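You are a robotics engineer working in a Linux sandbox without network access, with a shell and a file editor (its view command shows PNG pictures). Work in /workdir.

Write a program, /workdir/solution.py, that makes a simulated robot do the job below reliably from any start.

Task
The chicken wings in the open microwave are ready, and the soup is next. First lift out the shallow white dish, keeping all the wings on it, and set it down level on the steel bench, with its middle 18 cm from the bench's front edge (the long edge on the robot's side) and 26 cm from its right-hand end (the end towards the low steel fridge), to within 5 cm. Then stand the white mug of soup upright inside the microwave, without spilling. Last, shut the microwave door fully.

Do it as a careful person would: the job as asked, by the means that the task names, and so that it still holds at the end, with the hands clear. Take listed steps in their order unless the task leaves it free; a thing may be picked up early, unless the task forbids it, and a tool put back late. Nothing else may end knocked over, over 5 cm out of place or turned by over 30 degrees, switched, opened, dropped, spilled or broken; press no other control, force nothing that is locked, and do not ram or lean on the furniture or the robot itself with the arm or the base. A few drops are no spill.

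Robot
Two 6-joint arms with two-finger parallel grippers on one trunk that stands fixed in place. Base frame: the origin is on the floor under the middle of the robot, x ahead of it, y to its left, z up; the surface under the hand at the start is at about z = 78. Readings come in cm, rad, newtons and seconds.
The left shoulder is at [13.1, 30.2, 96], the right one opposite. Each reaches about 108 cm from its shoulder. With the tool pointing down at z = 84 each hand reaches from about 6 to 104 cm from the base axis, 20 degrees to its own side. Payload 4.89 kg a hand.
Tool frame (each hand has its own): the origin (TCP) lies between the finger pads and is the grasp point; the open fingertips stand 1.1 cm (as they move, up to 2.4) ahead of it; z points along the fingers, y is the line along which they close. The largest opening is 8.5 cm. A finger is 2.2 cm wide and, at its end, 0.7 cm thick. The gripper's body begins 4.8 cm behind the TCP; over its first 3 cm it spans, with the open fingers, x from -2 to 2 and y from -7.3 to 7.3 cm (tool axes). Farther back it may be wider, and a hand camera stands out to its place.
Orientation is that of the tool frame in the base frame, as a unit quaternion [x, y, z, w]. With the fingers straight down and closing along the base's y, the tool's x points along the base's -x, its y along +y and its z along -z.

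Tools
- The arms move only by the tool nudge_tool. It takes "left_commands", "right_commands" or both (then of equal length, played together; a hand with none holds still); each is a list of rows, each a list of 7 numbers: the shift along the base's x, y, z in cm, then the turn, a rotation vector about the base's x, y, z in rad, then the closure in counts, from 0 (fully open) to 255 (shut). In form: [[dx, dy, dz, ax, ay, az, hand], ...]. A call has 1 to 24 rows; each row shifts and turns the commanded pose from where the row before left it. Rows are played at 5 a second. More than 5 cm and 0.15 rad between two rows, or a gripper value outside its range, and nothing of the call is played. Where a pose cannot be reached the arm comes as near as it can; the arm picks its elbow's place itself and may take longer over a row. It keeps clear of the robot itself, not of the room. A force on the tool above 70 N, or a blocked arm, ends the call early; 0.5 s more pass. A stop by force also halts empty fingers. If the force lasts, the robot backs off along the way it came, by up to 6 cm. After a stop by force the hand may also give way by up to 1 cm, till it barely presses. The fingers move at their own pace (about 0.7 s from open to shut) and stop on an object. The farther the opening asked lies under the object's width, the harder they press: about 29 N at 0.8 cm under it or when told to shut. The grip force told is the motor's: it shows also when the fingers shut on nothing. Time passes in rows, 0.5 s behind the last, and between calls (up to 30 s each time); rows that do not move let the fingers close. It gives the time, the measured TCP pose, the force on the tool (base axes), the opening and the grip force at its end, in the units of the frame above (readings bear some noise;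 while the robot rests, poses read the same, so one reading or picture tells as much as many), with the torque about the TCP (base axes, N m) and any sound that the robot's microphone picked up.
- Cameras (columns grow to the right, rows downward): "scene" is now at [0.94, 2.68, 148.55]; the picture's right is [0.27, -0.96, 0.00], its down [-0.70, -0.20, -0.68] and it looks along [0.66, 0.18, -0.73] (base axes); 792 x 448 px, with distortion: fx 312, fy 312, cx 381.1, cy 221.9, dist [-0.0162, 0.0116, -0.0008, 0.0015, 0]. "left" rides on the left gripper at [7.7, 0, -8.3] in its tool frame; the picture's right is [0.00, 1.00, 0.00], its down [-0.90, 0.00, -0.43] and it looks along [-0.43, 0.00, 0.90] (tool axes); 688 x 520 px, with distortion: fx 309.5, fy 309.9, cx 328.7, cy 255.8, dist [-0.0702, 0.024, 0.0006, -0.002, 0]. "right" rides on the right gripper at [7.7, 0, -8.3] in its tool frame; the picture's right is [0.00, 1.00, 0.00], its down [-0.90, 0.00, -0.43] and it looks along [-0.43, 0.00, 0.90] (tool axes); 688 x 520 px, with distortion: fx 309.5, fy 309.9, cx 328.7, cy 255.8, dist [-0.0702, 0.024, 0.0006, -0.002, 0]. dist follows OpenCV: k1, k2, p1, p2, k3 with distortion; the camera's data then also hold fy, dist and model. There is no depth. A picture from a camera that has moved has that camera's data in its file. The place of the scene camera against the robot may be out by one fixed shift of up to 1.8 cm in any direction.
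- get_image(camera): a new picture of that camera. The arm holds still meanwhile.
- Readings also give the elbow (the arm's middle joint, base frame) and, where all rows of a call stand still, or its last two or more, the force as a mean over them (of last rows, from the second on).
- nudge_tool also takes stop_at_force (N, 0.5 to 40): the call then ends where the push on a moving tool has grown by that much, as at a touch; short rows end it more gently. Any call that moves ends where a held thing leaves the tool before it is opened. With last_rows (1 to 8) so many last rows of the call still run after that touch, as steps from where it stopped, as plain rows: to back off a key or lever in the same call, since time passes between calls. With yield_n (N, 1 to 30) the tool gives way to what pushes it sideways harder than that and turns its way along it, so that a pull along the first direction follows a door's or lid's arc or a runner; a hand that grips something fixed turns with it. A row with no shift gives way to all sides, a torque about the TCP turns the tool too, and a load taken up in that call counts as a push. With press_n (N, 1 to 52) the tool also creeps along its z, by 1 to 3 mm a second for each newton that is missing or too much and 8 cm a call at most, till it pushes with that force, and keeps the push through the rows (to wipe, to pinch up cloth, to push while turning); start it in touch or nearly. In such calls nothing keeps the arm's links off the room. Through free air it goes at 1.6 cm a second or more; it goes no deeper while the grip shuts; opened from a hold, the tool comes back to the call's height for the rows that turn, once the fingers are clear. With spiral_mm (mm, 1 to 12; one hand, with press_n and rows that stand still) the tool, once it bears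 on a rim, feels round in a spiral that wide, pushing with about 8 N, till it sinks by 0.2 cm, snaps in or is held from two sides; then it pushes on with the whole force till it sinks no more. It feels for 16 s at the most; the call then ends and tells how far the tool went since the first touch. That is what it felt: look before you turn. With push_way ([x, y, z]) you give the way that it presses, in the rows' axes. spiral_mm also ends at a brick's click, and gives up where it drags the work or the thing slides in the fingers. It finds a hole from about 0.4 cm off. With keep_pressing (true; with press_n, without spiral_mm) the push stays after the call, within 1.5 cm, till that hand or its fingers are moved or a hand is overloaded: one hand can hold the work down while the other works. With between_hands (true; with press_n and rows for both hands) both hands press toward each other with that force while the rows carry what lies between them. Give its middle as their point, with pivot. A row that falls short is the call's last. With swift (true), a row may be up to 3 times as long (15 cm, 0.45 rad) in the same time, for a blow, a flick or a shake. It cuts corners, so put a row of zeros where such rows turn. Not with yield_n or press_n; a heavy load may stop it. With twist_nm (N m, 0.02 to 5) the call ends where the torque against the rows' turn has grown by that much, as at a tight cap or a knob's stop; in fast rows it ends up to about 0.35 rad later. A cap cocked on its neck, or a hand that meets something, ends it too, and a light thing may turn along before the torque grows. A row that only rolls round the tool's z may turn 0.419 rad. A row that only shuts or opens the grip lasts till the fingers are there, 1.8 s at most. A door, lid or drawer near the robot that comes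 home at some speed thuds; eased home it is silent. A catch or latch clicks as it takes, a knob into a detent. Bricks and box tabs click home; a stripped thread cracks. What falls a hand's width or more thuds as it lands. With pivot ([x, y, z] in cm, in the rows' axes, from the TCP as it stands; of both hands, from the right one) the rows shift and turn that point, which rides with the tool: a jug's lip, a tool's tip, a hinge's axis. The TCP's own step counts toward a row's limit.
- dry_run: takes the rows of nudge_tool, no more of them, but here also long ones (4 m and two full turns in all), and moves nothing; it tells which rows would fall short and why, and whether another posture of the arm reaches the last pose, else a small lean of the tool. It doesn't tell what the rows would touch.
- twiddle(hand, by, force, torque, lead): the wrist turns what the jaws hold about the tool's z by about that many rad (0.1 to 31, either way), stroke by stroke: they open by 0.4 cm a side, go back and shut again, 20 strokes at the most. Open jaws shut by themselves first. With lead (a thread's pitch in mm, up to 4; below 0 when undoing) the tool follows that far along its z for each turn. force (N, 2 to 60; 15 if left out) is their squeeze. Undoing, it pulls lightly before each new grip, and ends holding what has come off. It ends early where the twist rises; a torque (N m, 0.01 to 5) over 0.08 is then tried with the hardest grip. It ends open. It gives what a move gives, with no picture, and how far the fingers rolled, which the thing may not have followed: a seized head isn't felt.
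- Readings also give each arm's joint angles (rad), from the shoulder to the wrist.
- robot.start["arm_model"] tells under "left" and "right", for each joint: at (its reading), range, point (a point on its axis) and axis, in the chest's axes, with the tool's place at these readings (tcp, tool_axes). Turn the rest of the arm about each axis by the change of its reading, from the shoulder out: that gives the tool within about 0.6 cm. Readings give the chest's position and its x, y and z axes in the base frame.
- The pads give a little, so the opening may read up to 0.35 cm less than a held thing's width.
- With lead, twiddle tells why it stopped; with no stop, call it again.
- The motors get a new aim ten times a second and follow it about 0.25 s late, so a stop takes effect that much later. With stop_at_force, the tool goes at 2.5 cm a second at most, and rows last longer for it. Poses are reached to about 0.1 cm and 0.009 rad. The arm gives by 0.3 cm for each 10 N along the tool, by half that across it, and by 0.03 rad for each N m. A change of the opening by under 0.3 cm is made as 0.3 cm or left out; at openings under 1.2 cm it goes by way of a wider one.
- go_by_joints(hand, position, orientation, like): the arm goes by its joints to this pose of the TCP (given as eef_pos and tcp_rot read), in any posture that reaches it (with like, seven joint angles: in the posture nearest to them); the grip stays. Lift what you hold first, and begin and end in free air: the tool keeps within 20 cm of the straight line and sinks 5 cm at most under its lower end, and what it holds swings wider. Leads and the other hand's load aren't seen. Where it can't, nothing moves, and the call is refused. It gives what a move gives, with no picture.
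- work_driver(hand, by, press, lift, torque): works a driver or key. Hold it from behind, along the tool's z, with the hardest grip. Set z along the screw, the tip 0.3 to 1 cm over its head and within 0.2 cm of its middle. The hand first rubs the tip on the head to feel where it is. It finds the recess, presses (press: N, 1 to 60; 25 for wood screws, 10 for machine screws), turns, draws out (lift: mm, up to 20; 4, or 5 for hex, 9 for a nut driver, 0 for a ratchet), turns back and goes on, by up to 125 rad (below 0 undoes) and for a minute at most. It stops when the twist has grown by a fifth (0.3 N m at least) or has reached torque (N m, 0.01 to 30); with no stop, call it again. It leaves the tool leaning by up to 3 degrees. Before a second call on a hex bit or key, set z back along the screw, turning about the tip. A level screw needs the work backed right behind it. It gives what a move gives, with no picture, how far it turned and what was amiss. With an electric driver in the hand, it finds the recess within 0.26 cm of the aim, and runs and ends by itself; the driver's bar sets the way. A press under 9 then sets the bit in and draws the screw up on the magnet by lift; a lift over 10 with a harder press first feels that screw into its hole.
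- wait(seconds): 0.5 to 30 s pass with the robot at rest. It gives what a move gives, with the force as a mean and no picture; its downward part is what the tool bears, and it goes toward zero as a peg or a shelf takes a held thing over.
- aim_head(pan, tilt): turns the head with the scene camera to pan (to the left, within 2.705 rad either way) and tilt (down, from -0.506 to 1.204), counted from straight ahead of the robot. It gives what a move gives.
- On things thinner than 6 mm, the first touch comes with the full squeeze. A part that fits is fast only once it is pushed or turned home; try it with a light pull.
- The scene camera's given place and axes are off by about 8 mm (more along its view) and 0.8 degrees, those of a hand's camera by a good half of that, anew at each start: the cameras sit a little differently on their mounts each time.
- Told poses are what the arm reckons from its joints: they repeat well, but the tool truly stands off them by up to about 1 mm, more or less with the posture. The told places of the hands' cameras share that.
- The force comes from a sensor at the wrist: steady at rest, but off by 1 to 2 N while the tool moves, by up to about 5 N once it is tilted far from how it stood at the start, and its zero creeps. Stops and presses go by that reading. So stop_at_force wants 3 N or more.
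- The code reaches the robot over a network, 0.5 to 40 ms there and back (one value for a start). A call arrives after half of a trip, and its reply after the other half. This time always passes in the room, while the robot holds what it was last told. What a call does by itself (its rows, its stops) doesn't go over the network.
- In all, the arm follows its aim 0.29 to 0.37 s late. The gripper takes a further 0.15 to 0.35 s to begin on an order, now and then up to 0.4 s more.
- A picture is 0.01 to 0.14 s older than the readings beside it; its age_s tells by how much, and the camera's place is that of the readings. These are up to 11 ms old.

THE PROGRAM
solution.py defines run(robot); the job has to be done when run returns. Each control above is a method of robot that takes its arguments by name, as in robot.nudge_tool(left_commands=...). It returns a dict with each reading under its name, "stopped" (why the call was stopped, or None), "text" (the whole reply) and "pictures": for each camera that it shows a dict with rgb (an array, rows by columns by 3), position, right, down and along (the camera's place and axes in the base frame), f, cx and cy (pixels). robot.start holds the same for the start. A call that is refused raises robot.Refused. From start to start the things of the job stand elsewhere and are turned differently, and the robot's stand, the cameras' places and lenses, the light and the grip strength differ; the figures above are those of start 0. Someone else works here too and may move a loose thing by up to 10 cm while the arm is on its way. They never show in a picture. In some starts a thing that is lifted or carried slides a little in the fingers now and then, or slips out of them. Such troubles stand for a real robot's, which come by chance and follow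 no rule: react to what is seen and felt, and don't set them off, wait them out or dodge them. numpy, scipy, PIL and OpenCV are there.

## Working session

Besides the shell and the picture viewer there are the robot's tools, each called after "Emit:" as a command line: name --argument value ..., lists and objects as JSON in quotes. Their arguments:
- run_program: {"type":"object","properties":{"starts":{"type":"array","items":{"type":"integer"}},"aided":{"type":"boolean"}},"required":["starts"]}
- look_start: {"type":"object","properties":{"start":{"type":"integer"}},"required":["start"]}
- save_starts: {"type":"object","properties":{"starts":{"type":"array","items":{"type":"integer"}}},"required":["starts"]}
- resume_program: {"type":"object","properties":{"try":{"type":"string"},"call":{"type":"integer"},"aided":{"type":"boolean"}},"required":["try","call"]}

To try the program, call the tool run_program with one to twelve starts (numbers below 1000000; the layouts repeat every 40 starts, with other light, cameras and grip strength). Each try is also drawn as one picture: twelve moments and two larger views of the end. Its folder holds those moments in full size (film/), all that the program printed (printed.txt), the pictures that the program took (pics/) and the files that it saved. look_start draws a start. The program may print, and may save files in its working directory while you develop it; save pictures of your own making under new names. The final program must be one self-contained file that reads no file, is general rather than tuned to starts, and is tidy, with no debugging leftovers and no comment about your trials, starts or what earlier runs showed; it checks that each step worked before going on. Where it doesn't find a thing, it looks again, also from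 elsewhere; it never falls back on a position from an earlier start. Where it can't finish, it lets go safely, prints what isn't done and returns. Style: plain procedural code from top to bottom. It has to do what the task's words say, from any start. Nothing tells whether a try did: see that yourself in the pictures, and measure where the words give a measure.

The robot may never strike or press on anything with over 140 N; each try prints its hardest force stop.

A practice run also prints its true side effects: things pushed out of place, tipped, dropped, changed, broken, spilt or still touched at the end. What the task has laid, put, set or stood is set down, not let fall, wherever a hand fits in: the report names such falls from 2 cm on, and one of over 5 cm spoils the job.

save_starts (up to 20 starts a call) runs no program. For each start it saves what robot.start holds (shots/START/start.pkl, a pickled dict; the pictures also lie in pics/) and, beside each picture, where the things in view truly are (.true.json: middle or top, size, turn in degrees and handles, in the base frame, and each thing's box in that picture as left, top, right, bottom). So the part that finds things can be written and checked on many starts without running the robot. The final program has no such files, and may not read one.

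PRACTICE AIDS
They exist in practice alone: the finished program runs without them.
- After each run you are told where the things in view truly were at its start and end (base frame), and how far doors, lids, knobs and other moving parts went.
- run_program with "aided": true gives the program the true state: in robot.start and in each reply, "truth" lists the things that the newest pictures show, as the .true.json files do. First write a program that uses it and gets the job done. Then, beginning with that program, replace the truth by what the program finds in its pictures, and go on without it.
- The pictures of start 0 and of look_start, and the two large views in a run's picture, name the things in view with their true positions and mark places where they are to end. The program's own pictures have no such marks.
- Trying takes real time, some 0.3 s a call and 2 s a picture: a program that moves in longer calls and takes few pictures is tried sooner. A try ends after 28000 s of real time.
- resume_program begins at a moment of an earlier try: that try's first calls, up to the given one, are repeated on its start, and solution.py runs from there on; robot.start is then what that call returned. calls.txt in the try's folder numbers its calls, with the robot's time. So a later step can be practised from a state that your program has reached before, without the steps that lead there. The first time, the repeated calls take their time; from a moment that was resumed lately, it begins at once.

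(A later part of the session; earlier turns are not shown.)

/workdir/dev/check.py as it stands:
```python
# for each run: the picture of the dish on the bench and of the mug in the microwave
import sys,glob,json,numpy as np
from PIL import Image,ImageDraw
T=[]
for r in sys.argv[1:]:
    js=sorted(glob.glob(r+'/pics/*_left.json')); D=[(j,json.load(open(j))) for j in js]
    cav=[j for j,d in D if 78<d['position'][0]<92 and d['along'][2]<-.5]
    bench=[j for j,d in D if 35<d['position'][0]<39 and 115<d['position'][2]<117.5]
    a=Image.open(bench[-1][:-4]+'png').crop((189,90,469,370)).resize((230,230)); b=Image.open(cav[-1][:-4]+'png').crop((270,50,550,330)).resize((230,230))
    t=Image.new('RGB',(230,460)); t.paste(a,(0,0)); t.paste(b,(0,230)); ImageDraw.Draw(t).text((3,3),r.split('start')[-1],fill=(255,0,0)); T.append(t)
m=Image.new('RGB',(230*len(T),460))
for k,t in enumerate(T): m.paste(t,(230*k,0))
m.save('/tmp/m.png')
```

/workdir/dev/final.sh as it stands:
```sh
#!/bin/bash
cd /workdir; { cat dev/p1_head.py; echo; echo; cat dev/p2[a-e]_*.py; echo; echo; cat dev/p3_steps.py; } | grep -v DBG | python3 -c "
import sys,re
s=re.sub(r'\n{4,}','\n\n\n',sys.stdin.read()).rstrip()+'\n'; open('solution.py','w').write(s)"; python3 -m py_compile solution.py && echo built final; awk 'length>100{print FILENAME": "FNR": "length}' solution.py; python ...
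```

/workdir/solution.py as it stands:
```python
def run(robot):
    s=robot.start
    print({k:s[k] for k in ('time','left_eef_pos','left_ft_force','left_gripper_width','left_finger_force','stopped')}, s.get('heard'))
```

Emit:
resume_program --try "050_start258" --call 52 --aided true

```text
start 258: the program ran to its end; ended at 112 s after 0 calls; force stops 0; side effects: mug is still touched; picture: runs/053_start258/film.png
truly, at the start (base frame, cm): wing dish middle [111.3, 36.4, 96.7], turned -90.0 degrees; prep bench top [59.5, 48.0, 78.0], turned -90.0 degrees; mug middle [40.6, 28.2, 82.7], turned -93.0 degrees; microwave door middle [75.4, 57.3, 108.2], turned to 85.0 degrees (shut 0.0, open 105.0)
truly, at the end (base frame, cm): wing dish middle [103.9, 36.7, 96.7], turned -68.0 degrees; prep bench top [59.5, 48.0, 78.0], turned -90.0 degrees; mug middle [61.4, 30.8, 84.8], turned 93.0 degrees; microwave top [118.9, 38.8, 95.3], turned -90.0 degrees; microwave door middle [75.4, 57.3, 108.2], turned to 85.0 degrees (shut 0.0, open 105.0); microfibre cloth middle [59.5, 44.5, 78.3], its own corners [[51.4, 51.6, 78.1], [51.4, 51.0, 78.3], [51.8, 51.1, 78.4], [52.1, 51.4, 78.6]], 27% lying open; side plate middle [80.5, 16.0, 79.0], turned -90.0 degrees; utensil drawer middle [42.5, 19.0, 66.7], slid to 0.0 (shut 0.0, open 36.0); air filter flap middle [98.6, 32.1, 89.6], turned to 0.0 degrees (shut 0.0, open 60.0); chicken drumette middle [98.8, 31.7, 97.5], turned 129.0 degrees; dial middle [64.0, -10.0, 82.8], turned to 0.0 degrees (shut 0.0, open 355.0); chicken drumette middle [98.2, 39.8, 97.4], turned 55.0 degrees; double portion key middle [96.0, 12.8, 97.2], slid to -0.0 (shut 0.0, open 0.2); kitchen timer middle [64.0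, -10.0, 79.7], turned -110.0 degrees; start key middle [96.0, 12.8, 99.8], slid to -0.0 (shut 0.0, open 0.2); kitchen scale middle [81.5, -5.5, 78.9], turned -90.0 degrees
truly, parts that move: microwave door turns from 0 (shut) to 105 (open) degrees: 85 at the start, 85 to 85 on the way, 85 at the end; utensil drawer slides from 0 (shut) to 360 (open) mm: 0 at the start, 0 to 0 on the way, 0 at the end; dial turns from 0 (shut) to 355 (open) degrees: 0 at the start, 0 to 0 on the way, 0 at the end; air filter flap turns from 0 (shut) to 60 (open) degrees: 0 at the start, 0 to 0 on the way, 0 at the end; double portion key slides from 0 (shut) to 2 (open) mm: -0 at the start, -0 to -0 on the way, -0 at the end; start key slides from 0 (shut) to 2 (open) mm: -0 at the start, -0 to -0 on the way, -0 at the end; ten more seconds key slides from 0 (shut) to 2 (open) mm: -0 at the start, -0 to -0 on the way, -0 at the end
{'time': 111.6, 'left_eef_pos': [61.46, 29.01, 86.5], 'left_ft_force': [0.3, 0.9, -4.9], 'left_gripper_width': 7.72, 'left_finger_force': 43.7, 'stopped': None} None
```

Emit:
resume_program --try "050_start258" --call 36

```text
start 258: the program ran to its end; ended at 76 s after 0 calls; force stops 0; side effects: mug is still touched; picture: runs/054_start258/film.png
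truly, at the start (base frame, cm): wing dish middle [111.3, 36.4, 96.7], turned -90.0 degrees; prep bench top [59.5, 48.0, 78.0], turned -90.0 degrees; mug middle [40.6, 28.2, 82.7], turned -93.0 degrees; microwave door middle [75.4, 57.3, 108.2], turned to 85.0 degrees (shut 0.0, open 105.0)
truly, at the end (base frame, cm): wing dish middle [103.9, 36.7, 96.7], turned -68.0 degrees; prep bench top [59.5, 48.0, 78.0], turned -90.0 degrees; mug middle [50.9, 30.5, 82.8], turned 94.0 degrees; microwave top [118.9, 38.8, 95.3], turned -90.0 degrees; microwave door middle [75.4, 57.3, 108.2], turned to 85.0 degrees (shut 0.0, open 105.0); microfibre cloth middle [59.5, 44.5, 78.3], its own corners [[51.4, 51.6, 78.1], [51.4, 51.0, 78.3], [51.8, 51.1, 78.4], [52.1, 51.4, 78.6]], 27% lying open; utensil drawer middle [42.5, 19.0, 66.7], slid to 0.0 (shut 0.0, open 36.0); side plate middle [80.5, 16.0, 79.0], turned -90.0 degrees; tongs middle [36.5, 65.5, 79.5], turned -90.0 degrees; dial middle [64.0, -10.0, 82.8], turned to 0.0 degrees (shut 0.0, open 355.0); kitchen timer middle [64.0, -10.0, 79.7], turned -110.0 degrees
truly, parts that move: microwave door turns from 0 (shut) to 105 (open) degrees: 85 at the start, 85 to 85 on the way, 85 at the end; utensil drawer slides from 0 (shut) to 360 (open) mm: 0 at the start, 0 to 0 on the way, 0 at the end; dial turns from 0 (shut) to 355 (open) degrees: 0 at the start, 0 to 0 on the way, 0 at the end
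{'time': 75.6, 'left_eef_pos': [51.0, 29.02, 86.74], 'left_ft_force': [-2.0, -0.7, 0.1], 'left_gripper_width': 7.75, 'left_finger_force': 44.1, 'stopped': None} None
```

Emit:
resume_program --try "050_start258" --call 53

```text
start 258: the program ran to its end; ended at 114 s after 0 calls; force stops 0; side effects: mug is still touched; picture: runs/055_start258/film.png
truly, at the start (base frame, cm): wing dish middle [111.3, 36.4, 96.7], turned -90.0 degrees; prep bench top [59.5, 48.0, 78.0], turned -90.0 degrees; mug middle [40.6, 28.2, 82.7], turned -93.0 degrees; microwave door middle [75.4, 57.3, 108.2], turned to 85.0 degrees (shut 0.0, open 105.0)
truly, at the end (base frame, cm): wing dish middle [103.9, 36.7, 96.7], turned -68.0 degrees; prep bench top [59.5, 48.0, 78.0], turned -90.0 degrees; mug middle [61.4, 30.7, 82.8], turned 94.0 degrees; microwave top [118.9, 38.8, 95.3], turned -90.0 degrees; microwave door middle [75.4, 57.3, 108.2], turned to 85.0 degrees (shut 0.0, open 105.0); microfibre cloth middle [59.5, 44.5, 78.3], its own corners [[51.4, 51.6, 78.1], [51.4, 51.0, 78.3], [51.8, 51.1, 78.4], [52.1, 51.4, 78.6]], 27% lying open; side plate middle [80.5, 16.0, 79.0], turned -90.0 degrees; utensil drawer middle [42.5, 19.0, 66.7], slid to 0.0 (shut 0.0, open 36.0); air filter flap middle [98.6, 32.1, 89.6], turned to 0.0 degrees (shut 0.0, open 60.0); dial middle [64.0, -10.0, 82.8], turned to 0.0 degrees (shut 0.0, open 355.0); chicken drumette middle [98.8, 31.7, 97.5], turned 129.0 degrees; kitchen timer middle [64.0, -10.0, 79.7], turned -110.0 degrees; chicken drumette middle [98.2, 39.8, 97.4], turned 55.0 degrees; double portion key middle [96.0, 12.8, 97.2], slid to -0.0 (shut 0.0, open 0.2); kitchen scale middle [81.5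, -5.5, 78.9], turned -90.0 degrees; start key middle [96.0, 12.8, 99.8], slid to -0.0 (shut 0.0, open 0.2)
truly, parts that move: microwave door turns from 0 (shut) to 105 (open) degrees: 85 at the start, 85 to 85 on the way, 85 at the end; utensil drawer slides from 0 (shut) to 360 (open) mm: 0 at the start, 0 to 0 on the way, 0 at the end; air filter flap turns from 0 (shut) to 60 (open) degrees: 0 at the start, 0 to 0 on the way, 0 at the end; dial turns from 0 (shut) to 355 (open) degrees: 0 at the start, 0 to 0 on the way, 0 at the end; double portion key slides from 0 (shut) to 2 (open) mm: -0 at the start, -0 to -0 on the way, -0 at the end; start key slides from 0 (shut) to 2 (open) mm: -0 at the start, -0 to -0 on the way, -0 at the end
{'time': 113.6, 'left_eef_pos': [61.45, 29.01, 85.26], 'left_ft_force': [-0.5, 0.8, -2.2], 'left_gripper_width': 7.72, 'left_finger_force': 43.0, 'stopped': "stopped in row 7 (left hand): the force on the tool changed by as much as was asked; the commanded pose now lies on the row's line, as far along as the tool got"} None
```

```bash
cd /workdir && bash dev/final.sh 2>&1 | grep -v pyflakes; diff solution.py dev/solution_v4.py; cp solution.py dev/solution_v5.py; md5sum solution.py
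```

```text
built final
571c571
<     touched = feel(rig, dish + pinch + 2.5 * pointing(aim), 7, 0.33)
---
>     touched = feel(rig, dish + pinch + 1.5 * pointing(aim), 7)
573c573
<     pinched = touched and floor - dish[2] < 1.2 and 0.15 < set_fingers(rig, 0) < 0.9
---
>     pinched = touched and abs(floor - dish[2]) < 1.2 and 0.15 < set_fingers(rig, 0) < 0.9
0c4ef55bbb7f0af3e041f837ac54c2ca  solution.py
```

Emit:
run_program --starts '[259]' --aided true

```text
start 259: the program ran to its end; ended at 288 s after 105 calls; force stops 0; side effects: none; picture: runs/056_start259/film.png
truly, at the start (base frame, cm): wing dish middle [111.3, 41.4, 96.7], turned -90.0 degrees; prep bench top [59.5, 53.0, 78.0], turned -90.0 degrees; mug middle [31.2, 50.3, 82.7], turned -178.0 degrees; microwave door middle [75.4, 62.3, 108.2], turned to 85.0 degrees (shut 0.0, open 105.0); dial middle [64.0, -5.0, 82.8], turned to 0.0 degrees (shut 0.0, open 355.0); kitchen timer middle [64.0, -5.0, 79.7], turned -110.0 degrees
truly, at the end (base frame, cm): wing dish middle [43.5, 16.1, 79.4], turned -76.0 degrees; prep bench top [59.5, 53.0, 78.0], turned -90.0 degrees; mug middle [106.7, 40.6, 100.1], turned 97.0 degrees; microwave door middle [96.9, 42.3, 108.2], turned to 0.0 degrees (shut 0.0, open 105.0); defrost key middle [96.0, 17.8, 114.8], slid to -0.0 (shut 0.0, open 0.2); half power key middle [96.0, 17.8, 112.8], slid to -0.0 (shut 0.0, open 0.2); number one key middle [96.0, 15.5, 114.1], slid to -0.0 (shut 0.0, open 0.2); medium power key middle [96.0, 17.8, 110.7], slid to -0.0 (shut 0.0, open 0.2); full power key middle [96.0, 17.8, 108.7], slid to -0.0 (shut 0.0, open 0.2); number two key middle [96.0, 13.3, 114.1], slid to -0.0 (shut 0.0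, open 0.2); number three key middle [96.0, 15.5, 110.6], slid to -0.0 (shut 0.0, open 0.2); number four key middle [96.0, 13.3, 110.6], slid to -0.0 (shut 0.0, open 0.2); time key middle [96.0, 17.8, 105.9], slid to -0.0 (shut 0.0, open 0.2); number five key middle [96.0, 15.5, 107.1], slid to -0.0 (shut 0.0, open 0.2); number six key middle [96.0, 13.3, 107.1], slid to -0.0 (shut 0.0, open 0.2); stop key middle [96.0, 17.8, 103.1], slid to -0.0 (shut 0.0, open 0.2)
truly, parts that move: microwave door turns from 0 (shut) to 105 (open) degrees: 85 at the start, -0 to 85 on the way, 0 at the end; dial turns from 0 (shut) to 355 (open) degrees: 0 at the start, 0 to 0 on the way, 0 at the end; defrost key slides from 0 (shut) to 2 (open) mm: -0 at the start, -0 to -0 on the way, -0 at the end; half power key slides from 0 (shut) to 2 (open) mm: -0 at the start, -0 to -0 on the way, -0 at the end; medium power key slides from 0 (shut) to 2 (open) mm: -0 at the start, -0 to -0 on the way, -0 at the end; full power key slides from 0 (shut) to 2 (open) mm: -0 at the start, -0 to -0 on the way, -0 at the end; number one key slides from 0 (shut) to 2 (open) mm: -0 at the start, -0 to -0 on the way, -0 at the end; number three key slides from 0 (shut) to 2 (open) mm: -0 at the start, -0 to -0 on the way, -0 at the end
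Done: the dish is on the bench, the mug is in the microwave, the door is shut.
```

Emit:
run_program --starts '[262,263,264,265,266,267,268,269,270,271,272,273]'

```text
start 262: the program ran to its end; ended at 281 s after 105 calls; force stops 0; side effects: none; picture: runs/057_start262/film.png
truly, at the start (base frame, cm): wing dish middle [111.3, 36.4, 96.7], turned -90.0 degrees; prep bench top [59.5, 48.0, 78.0], turned -90.0 degrees; mug middle [41.6, 32.9, 82.7], turned -58.0 degrees; microwave door middle [75.4, 57.3, 108.2], turned to 85.0 degrees (shut 0.0, open 105.0)
truly, at the end (base frame, cm): wing dish middle [42.4, 9.3, 79.4], turned -84.0 degrees; prep bench top [59.5, 48.0, 78.0], turned -90.0 degrees; mug middle [107.1, 34.0, 100.1], turned 98.0 degrees; microwave top [118.9, 38.8, 95.3], turned -90.0 degrees; microwave door middle [96.9, 37.3, 108.2], turned to 0.0 degrees (shut 0.0, open 105.0); defrost key middle [96.0, 12.8, 114.8], slid to -0.0 (shut 0.0, open 0.2); half power key middle [96.0, 12.8, 112.8], slid to -0.0 (shut 0.0, open 0.2); number one key middle [96.0, 10.5, 114.1], slid to -0.0 (shut 0.0, open 0.2); medium power key middle [96.0, 12.8, 110.7], slid to -0.0 (shut 0.0, open 0.2); number two key middle [96.0, 8.3, 114.1], slid to -0.0 (shut 0.0, open 0.2); full power key middle [96.0, 12.8, 108.7], slid to -0.0 (shut 0.0, open 0.2); number three key middle [96.0, 10.5, 110.6], slid to -0.0 (shut 0.0, open 0.2); number four key middle [96.0, 8.3, 110.6], slid to -0.0 (shut 0.0, open 0.2); time key middle [96.0, 12.8, 105.9], slid to -0.0 (shut 0.0, open 0.2); number five key middle [96.0, 10.5, 107.1], slid to -0.0 (shut 0.0, open 0.2); number six key middle [96.0, 8.3, 107.1], slid to -0.0 (shut 0.0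, open 0.2)
truly, parts that move: microwave door turns from 0 (shut) to 105 (open) degrees: 85 at the start, -0 to 85 on the way, 0 at the end; defrost key slides from 0 (shut) to 2 (open) mm: -0 at the start, -0 to -0 on the way, -0 at the end; half power key slides from 0 (shut) to 2 (open) mm: -0 at the start, -0 to -0 on the way, -0 at the end; medium power key slides from 0 (shut) to 2 (open) mm: -0 at the start, -0 to -0 on the way, -0 at the end; full power key slides from 0 (shut) to 2 (open) mm: -0 at the start, -0 to -0 on the way, -0 at the end; number one key slides from 0 (shut) to 2 (open) mm: -0 at the start, -0 to -0 on the way, -0 at the end; number three key slides from 0 (shut) to 2 (open) mm: -0 at the start, -0 to -0 on the way, -0 at the end; time key slides from 0 (shut) to 2 (open) mm: -0 at the start, -0 to -0 on the way, -0 at the end
Done: the dish is on the bench, the mug is in the microwave, the door is shut.

start 263: the program ran to its end; ended at 284 s after 105 calls; force stops 0; side effects: none; picture: runs/057_start263/film.png
truly, at the start (base frame, cm): wing dish middle [111.3, 31.4, 96.7], turned -90.0 degrees; prep bench top [59.5, 43.0, 78.0], turned -90.0 degrees; mug middle [31.1, 31.3, 82.7], turned 180.0 degrees; microwave door middle [75.4, 52.3, 108.2], turned to 85.0 degrees (shut 0.0, open 105.0); dial middle [64.0, -15.0, 82.8], turned to 0.0 degrees (shut 0.0, open 355.0); kitchen timer middle [64.0, -15.0, 79.7], turned -110.0 degrees
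truly, at the end (base frame, cm): wing dish middle [43.1, 4.4, 79.4], turned -88.0 degrees; prep bench top [59.5, 43.0, 78.0], turned -90.0 degrees; mug middle [106.3, 29.7, 100.1], turned 102.0 degrees; microwave top [118.9, 33.8, 95.3], turned -90.0 degrees; microwave door middle [96.9, 32.3, 108.2], turned to 0.0 degrees (shut 0.0, open 105.0); defrost key middle [96.0, 7.8, 114.8], slid to -0.0 (shut 0.0, open 0.2); half power key middle [96.0, 7.8, 112.8], slid to -0.0 (shut 0.0, open 0.2); number one key middle [96.0, 5.5, 114.1], slid to -0.0 (shut 0.0, open 0.2); medium power key middle [96.0, 7.8, 110.7], slid to -0.0 (shut 0.0, open 0.2); full power key middle [96.0, 7.8, 108.7], slid to -0.0 (shut 0.0, open 0.2); number two key middle [96.0, 3.3, 114.1], slid to -0.0 (shut 0.0, open 0.2); number three key middle [96.0, 5.5, 110.6], slid to -0.0 (shut 0.0, open 0.2); number four key middle [96.0, 3.3, 110.6], slid to -0.0 (shut 0.0, open 0.2); time key middle [96.0, 7.8, 105.9], slid to -0.0 (shut 0.0, open 0.2); number five key middle [96.0, 5.5, 107.1], slid to -0.0 (shut 0.0, open 0.2); number six key middle [96.0, 3.3, 107.1], slid to -0.0 (shut 0.0, open 0.2)
truly, parts that move: microwave door turns from 0 (shut) to 105 (open) degrees: 85 at the start, -0 to 85 on the way, 0 at the end; dial turns from 0 (shut) to 355 (open) degrees: 0 at the start, 0 to 0 on the way, 0 at the end; defrost key slides from 0 (shut) to 2 (open) mm: -0 at the start, -0 to -0 on the way, -0 at the end; half power key slides from 0 (shut) to 2 (open) mm: -0 at the start, -0 to -0 on the way, -0 at the end; medium power key slides from 0 (shut) to 2 (open) mm: -0 at the start, -0 to -0 on the way, -0 at the end; full power key slides from 0 (shut) to 2 (open) mm: -0 at the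 start, -0 to -0 on the way, -0 at the end; number one key slides from 0 (shut) to 2 (open) mm: -0 at the start, -0 to -0 on the way, -0 at the end; time key slides from 0 (shut) to 2 (open) mm: -0 at the start, -0 to -0 on the way, -0 at the end
Done: the dish is on the bench, the mug is in the microwave, the door is shut.

start 264: the program ran to its end; ended at 301 s after 116 calls; force stops 0; side effects: none; picture: runs/057_start264/film.png
truly, at the start (base frame, cm): wing dish middle [111.3, 41.4, 96.7], turned -90.0 degrees; prep bench top [59.5, 53.0, 78.0], turned -90.0 degrees; mug middle [43.9, 40.4, 82.7], turned -20.0 degrees; microwave door middle [75.4, 62.3, 108.2], turned to 85.0 degrees (shut 0.0, open 105.0)
truly, at the end (base frame, cm): wing dish middle [43.0, 15.6, 79.4], turned -78.0 degrees; prep bench top [59.5, 53.0, 78.0], turned -90.0 degrees; mug middle [106.1, 40.2, 100.1], turned 103.0 degrees; microwave door middle [96.9, 42.3, 108.2], turned to 0.0 degrees (shut 0.0, open 105.0); defrost key middle [96.0, 17.8, 114.8], slid to -0.0 (shut 0.0, open 0.2); half power key middle [96.0, 17.8, 112.8], slid to -0.0 (shut 0.0, open 0.2); number one key middle [96.0, 15.5, 114.1], slid to -0.0 (shut 0.0, open 0.2); medium power key middle [96.0, 17.8, 110.7], slid to -0.0 (shut 0.0, open 0.2); full power key middle [96.0, 17.8, 108.7], slid to -0.0 (shut 0.0, open 0.2); number two key middle [96.0, 13.3, 114.1], slid to -0.0 (shut 0.0, open 0.2); number three key middle [96.0, 15.5, 110.6], slid to -0.0 (shut 0.0, open 0.2); number four key middle [96.0, 13.3, 110.6], slid to -0.0 (shut 0.0, open 0.2); time key middle [96.0, 17.8, 105.9], slid to -0.0 (shut 0.0, open 0.2); number five key middle [96.0, 15.5, 107.1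], slid to -0.0 (shut 0.0, open 0.2); number six key middle [96.0, 13.3, 107.1], slid to -0.0 (shut 0.0, open 0.2); stop key middle [96.0, 17.8, 103.1], slid to -0.0 (shut 0.0, open 0.2)
truly, parts that move: microwave door turns from 0 (shut) to 105 (open) degrees: 85 at the start, -0 to 85 on the way, 0 at the end; defrost key slides from 0 (shut) to 2 (open) mm: -0 at the start, -0 to -0 on the way, -0 at the end; half power key slides from 0 (shut) to 2 (open) mm: -0 at the start, -0 to -0 on the way, -0 at the end; medium power key slides from 0 (shut) to 2 (open) mm: -0 at the start, -0 to -0 on the way, -0 at the end; full power key slides from 0 (shut) to 2 (open) mm: -0 at the start, -0 to -0 on the way, -0 at the end; number one key slides from 0 (shut) to 2 (open) mm: -0 at the start, -0 to -0 on the way, -0 at the end; number three key slides from 0 (shut) to 2 (open) mm: -0 at the start, -0 to -0 on the way, -0 at the end; time key slides from 0 (shut) to 2 (open) mm: -0 at the start, -0 to -0 on the way, -0 at the end
Done: the dish is on the bench, the mug is in the microwave, the door is shut.

start 265: the program ran to its end; ended at 276 s after 104 calls; force stops 0; side effects: none; picture: runs/057_start265/film.png
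truly, at the start (base frame, cm): wing dish middle [111.3, 36.4, 96.7], turned -90.0 degrees; prep bench top [59.5, 48.0, 78.0], turned -90.0 degrees; mug middle [34.4, 36.0, 82.7], turned 26.0 degrees; microwave top [118.9, 38.8, 95.3], turned -90.0 degrees; microwave door middle [75.4, 57.3, 108.2], turned to 85.0 degrees (shut 0.0, open 105.0)
truly, at the end (base frame, cm): wing dish middle [44.1, 9.4, 79.4], turned -83.0 degrees; prep bench top [59.5, 48.0, 78.0], turned -90.0 degrees; mug middle [107.0, 34.4, 100.1], turned 98.0 degrees; microwave top [118.9, 38.8, 95.3], turned -90.0 degrees; microwave door middle [96.9, 37.3, 108.2], turned to 0.0 degrees (shut 0.0, open 105.0); defrost key middle [96.0, 12.8, 114.8], slid to -0.0 (shut 0.0, open 0.2); half power key middle [96.0, 12.8, 112.8], slid to -0.0 (shut 0.0, open 0.2); number one key middle [96.0, 10.5, 114.1], slid to -0.0 (shut 0.0, open 0.2); medium power key middle [96.0, 12.8, 110.7], slid to -0.0 (shut 0.0, open 0.2); full power key middle [96.0, 12.8, 108.7], slid to -0.0 (shut 0.0, open 0.2); number two key middle [96.0, 8.3, 114.1], slid to -0.0 (shut 0.0, open 0.2); number three key middle [96.0, 10.5, 110.6], slid to -0.0 (shut 0.0, open 0.2); number four key middle [96.0, 8.3, 110.6], slid to -0.0 (shut 0.0, open 0.2); time key middle [96.0, 12.8, 105.9], slid to -0.0 (shut 0.0, open 0.2); number five key middle [96.0, 10.5, 107.1], slid to -0.0 (shut 0.0, open 0.2); number six key middle [96.0, 8.3, 107.1], slid to -0.0 (shut 0.0, open 0.2)
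truly, parts that move: microwave door turns from 0 (shut) to 105 (open) degrees: 85 at the start, -0 to 85 on the way, 0 at the end; defrost key slides from 0 (shut) to 2 (open) mm: -0 at the start, -0 to -0 on the way, -0 at the end; half power key slides from 0 (shut) to 2 (open) mm: -0 at the start, -0 to -0 on the way, -0 at the end; medium power key slides from 0 (shut) to 2 (open) mm: -0 at the start, -0 to -0 on the way, -0 at the end; full power key slides from 0 (shut) to 2 (open) mm: -0 at the start, -0 to -0 on the way, -0 at the end; number one key slides from 0 (shut) to 2 (open) mm: -0 at the start, -0 to -0 on the way, -0 at the end; time key slides from 0 (shut) to 2 (open) mm: -0 at the start, -0 to -0 on the way, -0 at the end; number three key slides from 0 (shut) to 2 (open) mm: -0 at the start, -0 to -0 on the way, -0 at the end
Done: the dish is on the bench, the mug is in the microwave, the door is shut.

start 266: the program ran to its end; ended at 280 s after 105 calls; force stops 0; side effects: none; picture: runs/057_start266/film.png
truly, at the start (base frame, cm): wing dish middle [111.3, 31.4, 96.7], turned -90.0 degrees; prep bench top [59.5, 43.0, 78.0], turned -90.0 degrees; mug middle [30.2, 28.2, 82.7], turned 107.0 degrees; microwave door middle [75.4, 52.3, 108.2], turned to 85.0 degrees (shut 0.0, open 105.0)
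truly, at the end (base frame, cm): wing dish middle [42.5, 5.1, 79.4], turned -90.0 degrees; prep bench top [59.5, 43.0, 78.0], turned -90.0 degrees; mug middle [106.3, 30.2, 100.1], turned 101.0 degrees; microwave door middle [96.9, 32.3, 108.2], turned to 0.0 degrees (shut 0.0, open 105.0); defrost key middle [96.0, 7.8, 114.8], slid to -0.0 (shut 0.0, open 0.2); half power key middle [96.0, 7.8, 112.8], slid to -0.0 (shut 0.0, open 0.2); number one key middle [96.0, 5.5, 114.1], slid to -0.0 (shut 0.0, open 0.2); medium power key middle [96.0, 7.8, 110.7], slid to -0.0 (shut 0.0, open 0.2); full power key middle [96.0, 7.8, 108.7], slid to -0.0 (shut 0.0, open 0.2); number two key middle [96.0, 3.3, 114.1], slid to -0.0 (shut 0.0, open 0.2); number three key middle [96.0, 5.5, 110.6], slid to -0.0 (shut 0.0, open 0.2); number four key middle [96.0, 3.3, 110.6], slid to -0.0 (shut 0.0, open 0.2); time key middle [96.0, 7.8, 105.9], slid to -0.0 (shut 0.0, open 0.2); number five key middle [96.0, 5.5, 107.1], slid to -0.0 (shut 0.0, open 0.2); number six key middle [96.0, 3.3, 107.1], slid to -0.0 (shut 0.0, open 0.2); stop key middle [96.0, 7.8, 103.1], slid to -0.0 (shut 0.0, open 0.2)
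truly, parts that move: microwave door turns from 0 (shut) to 105 (open) degrees: 85 at the start, -0 to 85 on the way, 0 at the end; defrost key slides from 0 (shut) to 2 (open) mm: -0 at the start, -0 to -0 on the way, -0 at the end; half power key slides from 0 (shut) to 2 (open) mm: -0 at the start, -0 to -0 on the way, -0 at the end; medium power key slides from 0 (shut) to 2 (open) mm: -0 at the start, -0 to -0 on the way, -0 at the end; full power key slides from 0 (shut) to 2 (open) mm: -0 at the start, -0 to -0 on the way, -0 at the end; number one key slides from 0 (shut) to 2 (open) mm: -0 at the start, -0 to -0 on the way, -0 at the end; time key slides from 0 (shut) to 2 (open) mm: -0 at the start, -0 to -0 on the way, -0 at the end; number three key slides from 0 (shut) to 2 (open) mm: -0 at the start, -0 to -0 on the way, -0 at the end
Done: the dish is on the bench, the mug is in the microwave, the door is shut.

start 267: the program ran to its end; ended at 282 s after 106 calls; force stops 0; side effects: none; picture: runs/057_start267/film.png
truly, at the start (base frame, cm): wing dish middle [111.3, 31.4, 96.7], turned -90.0 degrees; prep bench top [59.5, 43.0, 78.0], turned -90.0 degrees; mug middle [39.2, 29.9, 82.7], turned -176.0 degrees; microwave door middle [75.4, 52.3, 108.2], turned to 85.0 degrees (shut 0.0, open 105.0)
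truly, at the end (base frame, cm): wing dish middle [43.0, 4.4, 79.4], turned -89.0 degrees; prep bench top [59.5, 43.0, 78.0], turned -90.0 degrees; mug middle [106.7, 29.5, 100.1], turned 97.0 degrees; microwave top [118.9, 33.8, 95.3], turned -90.0 degrees; microwave door middle [96.9, 32.3, 108.2], turned to 0.0 degrees (shut 0.0, open 105.0); defrost key middle [96.0, 7.8, 114.8], slid to -0.0 (shut 0.0, open 0.2); half power key middle [96.0, 7.8, 112.8], slid to -0.0 (shut 0.0, open 0.2); number one key middle [96.0, 5.5, 114.1], slid to -0.0 (shut 0.0, open 0.2); medium power key middle [96.0, 7.8, 110.7], slid to -0.0 (shut 0.0, open 0.2); full power key middle [96.0, 7.8, 108.7], slid to -0.0 (shut 0.0, open 0.2); number two key middle [96.0, 3.3, 114.1], slid to -0.0 (shut 0.0, open 0.2); number three key middle [96.0, 5.5, 110.6], slid to -0.0 (shut 0.0, open 0.2); number four key middle [96.0, 3.3, 110.6], slid to -0.0 (shut 0.0, open 0.2); time key middle [96.0, 7.8, 105.9], slid to -0.0 (shut 0.0, open 0.2); number five key middle [96.0, 5.5, 107.1], slid to -0.0 (shut 0.0, open 0.2); number six key middle [96.0, 3.3, 107.1], slid to -0.0 (shut 0.0, open 0.2)
truly, parts that move: microwave door turns from 0 (shut) to 105 (open) degrees: 85 at the start, -0 to 85 on the way, 0 at the end; defrost key slides from 0 (shut) to 2 (open) mm: -0 at the start, -0 to -0 on the way, -0 at the end; half power key slides from 0 (shut) to 2 (open) mm: -0 at the start, -0 to -0 on the way, -0 at the end; medium power key slides from 0 (shut) to 2 (open) mm: -0 at the start, -0 to -0 on the way, -0 at the end; full power key slides from 0 (shut) to 2 (open) mm: -0 at the start, -0 to -0 on the way, -0 at the end; number one key slides from 0 (shut) to 2 (open) mm: -0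 at the start, -0 to -0 on the way, -0 at the end; time key slides from 0 (shut) to 2 (open) mm: -0 at the start, -0 to -0 on the way, -0 at the end; number three key slides from 0 (shut) to 2 (open) mm: -0 at the start, -0 to -0 on the way, -0 at the end
Done: the dish is on the bench, the mug is in the microwave, the door is shut.

start 268: the program ran to its end; ended at 278 s after 105 calls; force stops 0; side effects: none; picture: runs/057_start268/film.png
truly, at the start (base frame, cm): wing dish middle [111.3, 31.4, 96.7], turned -90.0 degrees; prep bench top [59.5, 43.0, 78.0], turned -90.0 degrees; mug middle [39.5, 25.4, 82.7], turned 36.0 degrees; microwave top [118.9, 33.8, 95.3], turned -90.0 degrees; microwave door middle [75.4, 52.3, 108.2], turned to 85.0 degrees (shut 0.0, open 105.0)
truly, at the end (base frame, cm): wing dish middle [43.3, 5.0, 79.4], turned -87.0 degrees; prep bench top [59.5, 43.0, 78.0], turned -90.0 degrees; mug middle [106.9, 29.7, 100.1], turned 97.0 degrees; microwave top [118.9, 33.8, 95.3], turned -90.0 degrees; microwave door middle [96.9, 32.3, 108.2], turned to 0.0 degrees (shut 0.0, open 105.0); defrost key middle [96.0, 7.8, 114.8], slid to -0.0 (shut 0.0, open 0.2); half power key middle [96.0, 7.8, 112.8], slid to -0.0 (shut 0.0, open 0.2); number one key middle [96.0, 5.5, 114.1], slid to -0.0 (shut 0.0, open 0.2); medium power key middle [96.0, 7.8, 110.7], slid to -0.0 (shut 0.0, open 0.2); full power key middle [96.0, 7.8, 108.7], slid to -0.0 (shut 0.0, open 0.2); number two key middle [96.0, 3.3, 114.1], slid to -0.0 (shut 0.0, open 0.2); number three key middle [96.0, 5.5, 110.6], slid to -0.0 (shut 0.0, open 0.2); number four key middle [96.0, 3.3, 110.6], slid to -0.0 (shut 0.0, open 0.2); time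 key middle [96.0, 7.8, 105.9], slid to -0.0 (shut 0.0, open 0.2); number five key middle [96.0, 5.5, 107.1], slid to -0.0 (shut 0.0, open 0.2); number six key middle [96.0, 3.3, 107.1], slid to -0.0 (shut 0.0, open 0.2)
truly, parts that move: microwave door turns from 0 (shut) to 105 (open) degrees: 85 at the start, -0 to 85 on the way, 0 at the end; defrost key slides from 0 (shut) to 2 (open) mm: -0 at the start, -0 to -0 on the way, -0 at the end; half power key slides from 0 (shut) to 2 (open) mm: -0 at the start, -0 to -0 on the way, -0 at the end; medium power key slides from 0 (shut) to 2 (open) mm: -0 at the start, -0 to -0 on the way, -0 at the end; full power key slides from 0 (shut) to 2 (open) mm: -0 at the start, -0 to -0 on the way, -0 at the end; number one key slides from 0 (shut) to 2 (open) mm: -0 at the start, -0 to -0 on the way, -0 at the end; time key slides from 0 (shut) to 2 (open) mm: -0 at the start, -0 to -0 on the way, -0 at the end; number three key slides from 0 (shut) to 2 (open) mm: -0 at the start, -0 to -0 on the way, -0 at the end
Done: the dish is on the bench, the mug is in the microwave, the door is shut.

start 269: the program ran to its end; ended at 278 s after 105 calls; force stops 0; side effects: none; picture: runs/057_start269/film.png
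truly, at the start (base frame, cm): wing dish middle [111.3, 41.4, 96.7], turned -90.0 degrees; prep bench top [59.5, 53.0, 78.0], turned -90.0 degrees; mug middle [37.3, 44.5, 82.7], turned -121.0 degrees; microwave top [118.9, 43.8, 95.3], turned -90.0 degrees; microwave door middle [75.4, 62.3, 108.2], turned to 85.0 degrees (shut 0.0, open 105.0)
truly, at the end (base frame, cm): wing dish middle [42.9, 15.3, 79.4], turned -79.0 degrees; prep bench top [59.5, 53.0, 78.0], turned -90.0 degrees; mug middle [106.9, 40.2, 100.1], turned 98.0 degrees; microwave door middle [96.9, 42.3, 108.2], turned to 0.0 degrees (shut 0.0, open 105.0); defrost key middle [96.0, 17.8, 114.8], slid to -0.0 (shut 0.0, open 0.2); half power key middle [96.0, 17.8, 112.8], slid to -0.0 (shut 0.0, open 0.2); number one key middle [96.0, 15.5, 114.1], slid to -0.0 (shut 0.0, open 0.2); medium power key middle [96.0, 17.8, 110.7], slid to -0.0 (shut 0.0, open 0.2); full power key middle [96.0, 17.8, 108.7], slid to -0.0 (shut 0.0, open 0.2); number two key middle [96.0, 13.3, 114.1], slid to -0.0 (shut 0.0, open 0.2); number three key middle [96.0, 15.5, 110.6], slid to -0.0 (shut 0.0, open 0.2); number four key middle [96.0, 13.3, 110.6], slid to -0.0 (shut 0.0, open 0.2); time key middle [96.0, 17.8, 105.9], slid to -0.0 (shut 0.0, open 0.2); number five key middle [96.0, 15.5, 107.1], slid to -0.0 (shut 0.0, open 0.2); number six key middle [96.0, 13.3, 107.1], slid to -0.0 (shut 0.0, open 0.2); stop key middle [96.0, 17.8, 103.1], slid to -0.0 (shut 0.0, open 0.2)
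truly, parts that move: microwave door turns from 0 (shut) to 105 (open) degrees: 85 at the start, -0 to 85 on the way, 0 at the end; defrost key slides from 0 (shut) to 2 (open) mm: -0 at the start, -0 to -0 on the way, -0 at the end; half power key slides from 0 (shut) to 2 (open) mm: -0 at the start, -0 to -0 on the way, -0 at the end; medium power key slides from 0 (shut) to 2 (open) mm: -0 at the start, -0 to -0 on the way, -0 at the end; full power key slides from 0 (shut) to 2 (open) mm: -0 at the start, -0 to -0 on the way, -0 at the end; number one key slides from 0 (shut) to 2 (open) mm: -0 at the start, -0 to -0 on the way, -0 at the end; number three key slides from 0 (shut) to 2 (open) mm: -0 at the start, -0 to -0 on the way, -0 at the end; time key slides from 0 (shut) to 2 (open) mm: -0 at the start, -0 to -0 on the way, -0 at the end
Done: the dish is on the bench, the mug is in the microwave, the door is shut.

start 270: the program ran to its end; ended at 283 s after 105 calls; force stops 0; side effects: none; picture: runs/057_start270/film.png
truly, at the start (base frame, cm): wing dish middle [111.3, 31.4, 96.7], turned -90.0 degrees; prep bench top [59.5, 43.0, 78.0], turned -90.0 degrees; mug middle [36.9, 32.3, 82.7], turned 156.0 degrees; microwave door middle [75.4, 52.3, 108.2], turned to 85.0 degrees (shut 0.0, open 105.0)
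truly, at the end (base frame, cm): wing dish middle [41.9, 5.3, 79.4], turned -88.0 degrees; prep bench top [59.5, 43.0, 78.0], turned -90.0 degrees; mug middle [106.5, 30.5, 100.1], turned 98.0 degrees; microwave door middle [96.9, 32.3, 108.2], turned to 0.0 degrees (shut 0.0, open 105.0); defrost key middle [96.0, 7.8, 114.8], slid to -0.0 (shut 0.0, open 0.2); half power key middle [96.0, 7.8, 112.8], slid to -0.0 (shut 0.0, open 0.2); number one key middle [96.0, 5.5, 114.1], slid to -0.0 (shut 0.0, open 0.2); medium power key middle [96.0, 7.8, 110.7], slid to -0.0 (shut 0.0, open 0.2); full power key middle [96.0, 7.8, 108.7], slid to -0.0 (shut 0.0, open 0.2); number two key middle [96.0, 3.3, 114.1], slid to -0.0 (shut 0.0, open 0.2); number three key middle [96.0, 5.5, 110.6], slid to -0.0 (shut 0.0, open 0.2); number four key middle [96.0, 3.3, 110.6], slid to -0.0 (shut 0.0, open 0.2); time key middle [96.0, 7.8, 105.9], slid to -0.0 (shut 0.0, open 0.2); number five key middle [96.0, 5.5, 107.1], slid to -0.0 (shut 0.0, open 0.2); number six key middle [96.0, 3.3, 107.1], slid to -0.0 (shut 0.0, open 0.2); stop key middle [96.0, 7.8, 103.1], slid to -0.0 (shut 0.0, open 0.2)
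truly, parts that move: microwave door turns from 0 (shut) to 105 (open) degrees: 85 at the start, -0 to 85 on the way, 0 at the end; defrost key slides from 0 (shut) to 2 (open) mm: -0 at the start, -0 to -0 on the way, -0 at the end; half power key slides from 0 (shut) to 2 (open) mm: -0 at the start, -0 to -0 on the way, -0 at the end; medium power key slides from 0 (shut) to 2 (open) mm: -0 at the start, -0 to -0 on the way, -0 at the end; full power key slides from 0 (shut) to 2 (open) mm: -0 at the start, -0 to -0 on the way, -0 at the end; number one key slides from 0 (shut) to 2 (open) mm: -0 at the start, -0 to -0 on the way, -0 at the end; time key slides from 0 (shut) to 2 (open) mm: -0 at the start, -0 to -0 on the way, -0 at the end; number three key slides from 0 (shut) to 2 (open) mm: -0 at the start, -0 to -0 on the way, -0 at the end
Done: the dish is on the bench, the mug is in the microwave, the door is shut.

start 271: the program ran to its end; ended at 272 s after 105 calls; force stops 0; side effects: none; picture: runs/057_start271/film.png
truly, at the start (base frame, cm): wing dish middle [111.3, 41.4, 96.7], turned -90.0 degrees; prep bench top [59.5, 53.0, 78.0], turned -90.0 degrees; mug middle [31.3, 43.2, 82.7], turned -40.0 degrees; microwave door middle [75.4, 62.3, 108.2], turned to 85.0 degrees (shut 0.0, open 105.0); dial middle [64.0, -5.0, 82.8], turned to 0.0 degrees (shut 0.0, open 355.0)
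truly, at the end (base frame, cm): wing dish middle [43.2, 15.3, 79.4], turned -79.0 degrees; prep bench top [59.5, 53.0, 78.0], turned -90.0 degrees; mug middle [106.9, 39.9, 100.1], turned 98.0 degrees; microwave top [118.9, 43.8, 95.3], turned -90.0 degrees; microwave door middle [96.9, 42.3, 108.2], turned to 0.0 degrees (shut 0.0, open 105.0); defrost key middle [96.0, 17.8, 114.8], slid to -0.0 (shut 0.0, open 0.2); half power key middle [96.0, 17.8, 112.8], slid to -0.0 (shut 0.0, open 0.2); number one key middle [96.0, 15.5, 114.1], slid to -0.0 (shut 0.0, open 0.2); medium power key middle [96.0, 17.8, 110.7], slid to -0.0 (shut 0.0, open 0.2); full power key middle [96.0, 17.8, 108.7], slid to -0.0 (shut 0.0, open 0.2); number two key middle [96.0, 13.3, 114.1], slid to -0.0 (shut 0.0, open 0.2); number three key middle [96.0, 15.5, 110.6], slid to -0.0 (shut 0.0, open 0.2); number four key middle [96.0, 13.3, 110.6], slid to -0.0 (shut 0.0, open 0.2); time key middle [96.0, 17.8, 105.9], slid to -0.0 (shut 0.0, open 0.2); number five key middle [96.0, 15.5, 107.1], slid to -0.0 (shut 0.0, open 0.2); number six key middle [96.0, 13.3, 107.1], slid to -0.0 (shut 0.0, open 0.2)
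truly, parts that move: microwave door turns from 0 (shut) to 105 (open) degrees: 85 at the start, -0 to 85 on the way, 0 at the end; dial turns from 0 (shut) to 355 (open) degrees: 0 at the start, 0 to 0 on the way, 0 at the end; defrost key slides from 0 (shut) to 2 (open) mm: -0 at the start, -0 to -0 on the way, -0 at the end; half power key slides from 0 (shut) to 2 (open) mm: -0 at the start, -0 to -0 on the way, -0 at the end; medium power key slides from 0 (shut) to 2 (open) mm: -0 at the start, -0 to -0 on the way, -0 at the end; full power key slides from 0 (shut) to 2 (open) mm: -0 at the start, -0 to -0 on the way, -0 at the end; time key slides from 0 (shut) to 2 (open) mm: -0 at the start, -0 to -0 on the way, -0 at the end; number five key slides from 0 (shut) to 2 (open) mm: -0 at the start, -0 to -0 on the way, -0 at the end
Done: the dish is on the bench, the mug is in the microwave, the door is shut.

start 272: the program ran to its end; ended at 277 s after 104 calls; force stops 0; side effects: none; picture: runs/057_start272/film.png
truly, at the start (base frame, cm): wing dish middle [111.2, 31.4, 96.7], turned -90.0 degrees; prep bench top [59.5, 43.0, 78.0], turned -90.0 degrees; mug middle [28.8, 27.3, 82.7], turned -7.0 degrees; microwave door middle [75.4, 52.3, 108.2], turned to 85.0 degrees (shut 0.0, open 105.0); dial middle [64.0, -15.0, 82.8], turned to 0.0 degrees (shut 0.0, open 355.0); kitchen timer middle [64.0, -15.0, 79.7], turned -110.0 degrees
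truly, at the end (base frame, cm): wing dish middle [43.8, 5.0, 79.4], turned -87.0 degrees; prep bench top [59.5, 43.0, 78.0], turned -90.0 degrees; mug middle [106.4, 30.0, 100.1], turned 102.0 degrees; microwave top [118.9, 33.8, 95.3], turned -90.0 degrees; microwave door middle [96.9, 32.4, 108.2], turned to 0.0 degrees (shut 0.0, open 105.0); defrost key middle [96.0, 7.8, 114.8], slid to -0.0 (shut 0.0, open 0.2); half power key middle [96.0, 7.8, 112.8], slid to -0.0 (shut 0.0, open 0.2); number one key middle [96.0, 5.5, 114.1], slid to -0.0 (shut 0.0, open 0.2); medium power key middle [96.0, 7.8, 110.7], slid to -0.0 (shut 0.0, open 0.2); full power key middle [96.0, 7.8, 108.7], slid to -0.0 (shut 0.0, open 0.2); number two key middle [96.0, 3.3, 114.1], slid to -0.0 (shut 0.0, open 0.2); number three key middle [96.0, 5.5, 110.6], slid to -0.0 (shut 0.0, open 0.2); number four key middle [96.0, 3.3, 110.6], slid to -0.0 (shut 0.0, open 0.2); time key middle [96.0, 7.8, 105.9], slid to -0.0 (shut 0.0, open 0.2); number five key middle [96.0, 5.5, 107.1], slid to -0.0 (shut 0.0, open 0.2); number six key middle [96.0, 3.3, 107.1], slid to -0.0 (shut 0.0, open 0.2)
truly, parts that move: microwave door turns from 0 (shut) to 105 (open) degrees: 85 at the start, -0 to 85 on the way, 0 at the end; dial turns from 0 (shut) to 355 (open) degrees: 0 at the start, 0 to 0 on the way, 0 at the end; half power key slides from 0 (shut) to 2 (open) mm: -0 at the start, -0 to -0 on the way, -0 at the end; defrost key slides from 0 (shut) to 2 (open) mm: -0 at the start, -0 to -0 on the way, -0 at the end; medium power key slides from 0 (shut) to 2 (open) mm: -0 at the start, -0 to -0 on the way, -0 at the end; full power key slides from 0 (shut) to 2 (open) mm: -0 at the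 start, -0 to -0 on the way, -0 at the end; time key slides from 0 (shut) to 2 (open) mm: -0 at the start, -0 to -0 on the way, -0 at the end; number one key slides from 0 (shut) to 2 (open) mm: -0 at the start, -0 to -0 on the way, -0 at the end
Done: the dish is on the bench, the mug is in the microwave, the door is shut.

start 273: the program ran to its end; ended at 272 s after 104 calls; force stops 0; side effects: none; picture: runs/057_start273/film.png
truly, at the start (base frame, cm): wing dish middle [111.3, 41.4, 96.7], turned -90.0 degrees; prep bench top [59.5, 53.0, 78.0], turned -90.0 degrees; mug middle [38.0, 47.3, 82.7], turned 3.0 degrees; microwave door middle [75.4, 62.3, 108.2], turned to 85.0 degrees (shut 0.0, open 105.0)
truly, at the end (base frame, cm): wing dish middle [42.1, 15.2, 79.4], turned -80.0 degrees; prep bench top [59.5, 53.0, 78.0], turned -90.0 degrees; mug middle [106.2, 40.2, 100.1], turned 99.0 degrees; microwave door middle [96.9, 42.3, 108.2], turned to 0.0 degrees (shut 0.0, open 105.0); defrost key middle [96.0, 17.8, 114.8], slid to -0.0 (shut 0.0, open 0.2); half power key middle [96.0, 17.8, 112.8], slid to -0.0 (shut 0.0, open 0.2); number one key middle [96.0, 15.5, 114.1], slid to -0.0 (shut 0.0, open 0.2); medium power key middle [96.0, 17.8, 110.7], slid to -0.0 (shut 0.0, open 0.2); full power key middle [96.0, 17.8, 108.7], slid to -0.0 (shut 0.0, open 0.2); number two key middle [96.0, 13.3, 114.1], slid to -0.0 (shut 0.0, open 0.2); number three key middle [96.0, 15.5, 110.6], slid to -0.0 (shut 0.0, open 0.2); number four key middle [96.0, 13.3, 110.6], slid to -0.0 (shut 0.0, open 0.2); time key middle [96.0, 17.8, 105.9], slid to -0.0 (shut 0.0, open 0.2); number five key middle [96.0, 15.5, 107.1],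 slid to -0.0 (shut 0.0, open 0.2); number six key middle [96.0, 13.3, 107.1], slid to -0.0 (shut 0.0, open 0.2); stop key middle [96.0, 17.8, 103.1], slid to -0.0 (shut 0.0, open 0.2)
truly, parts that move: microwave door turns from 0 (shut) to 105 (open) degrees: 85 at the start, -0 to 85 on the way, 0 at the end; half power key slides from 0 (shut) to 2 (open) mm: -0 at the start, -0 to -0 on the way, -0 at the end; medium power key slides from 0 (shut) to 2 (open) mm: -0 at the start, -0 to -0 on the way, -0 at the end; full power key slides from 0 (shut) to 2 (open) mm: -0 at the start, -0 to -0 on the way, -0 at the end; number one key slides from 0 (shut) to 2 (open) mm: -0 at the start, -0 to -0 on the way, -0 at the end; number three key slides from 0 (shut) to 2 (open) mm: -0 at the start, -0 to -0 on the way, -0 at the end; defrost key slides from 0 (shut) to 2 (open) mm: -0 at the start, -0 to -0 on the way, -0 at the end; time key slides from 0 (shut) to 2 (open) mm: -0 at the start, -0 to -0 on the way, -0 at the end
Done: the dish is on the bench, the mug is in the microwave, the door is shut.
```

```bash
cd /workdir && python3 dev/check.py runs/057_start26[2-7] && cp /tmp/m.png /tmp/m1.png && python3 dev/check.py runs/057_start26[89] runs/057_start27[0-3] && python3 -c "
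from PIL import Image
a=Image.open('/tmp/m1.png');b=Image.open('/tmp/m.png');m=Image.new('RGB',(a.width,a.height*2));m.paste(a,(0,0));m.paste(b,(0,a.height));m.save('/tmp/mm.png')"; for s in 264; do echo == $s; awk '{printf "%s:%.1f%s ", $1, $2-p, substr($4,1,1); p=$2}' runs/057_start$s/calls.txt; echo; done
```

```text
== 264
1:3.5n 2:3.7n 3:0.0g 4:1.5n 5:0.0g 6:1.1n 7:0.0g 8:4.1n 9:0.0g 10:6.5n 11:0.0g 12:2.3n 13:0.0g 14:4.7n 15:2.1n 16:3.3n 17:2.3n 18:1.1n 19:3.3n 20:3.3n 21:0.0g 22:5.6n 23:0.0g 24:5.1n 25:4.7n 26:1.9g 27:4.5n 28:4.5n 29:1.9n 30:0.0g 31:2.0n 32:3.7n 33:1.1n 34:2.1n 35:2.3n 36:5.5n 37:3.6n 38:2.3n 39:2.3n 40:3.1n 41:1.5n 42:2.3n 43:5.4n 44:1.7n 45:3.1n 46:4.7n 47:4.6n 48:1.9g 49:5.3n 50:0.0g 51:3.0n 52:0.0g 53:2.8n 54:0.0g 55:3.8n 56:0.0g 57:3.0n 58:0.0g 59:1.4n 60:3.3n 61:1.9n 62:1.8n 63:1.1n 64:1.7n 65:2.1n 66:1.1n 67:2.7n 68:0.0g 69:3.0n 70:0.0g 71:1.4n 72:3.3n 73:1.9n 74:1.7n 75:5.1n 76:2.1n 77:2.1n 78:2.1n 79:2.7n 80:1.9n 81:2.1n 82:1.3n 83:4.7n 84:4.7n 85:1.8g 86:4.7n 87:4.7n 88:4.7n 89:0.0g 90:2.6n 91:3.5n 92:2.1n 93:2.5n 94:3.3n 95:4.9n 96:2.7n 97:1.9n 98:1.5n 99:3.7n 100:4.3n 101:4.5n 102:4.5n 103:1.8g 104:4.7n 105:4.7n 106:0.0g 107:5.8n 108:0.0g 109:2.4n 110:3.5n 111:1.9n 112:2.4n 113:5.5n 114:4.1n 115:4.9n 116:1.9n 
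```

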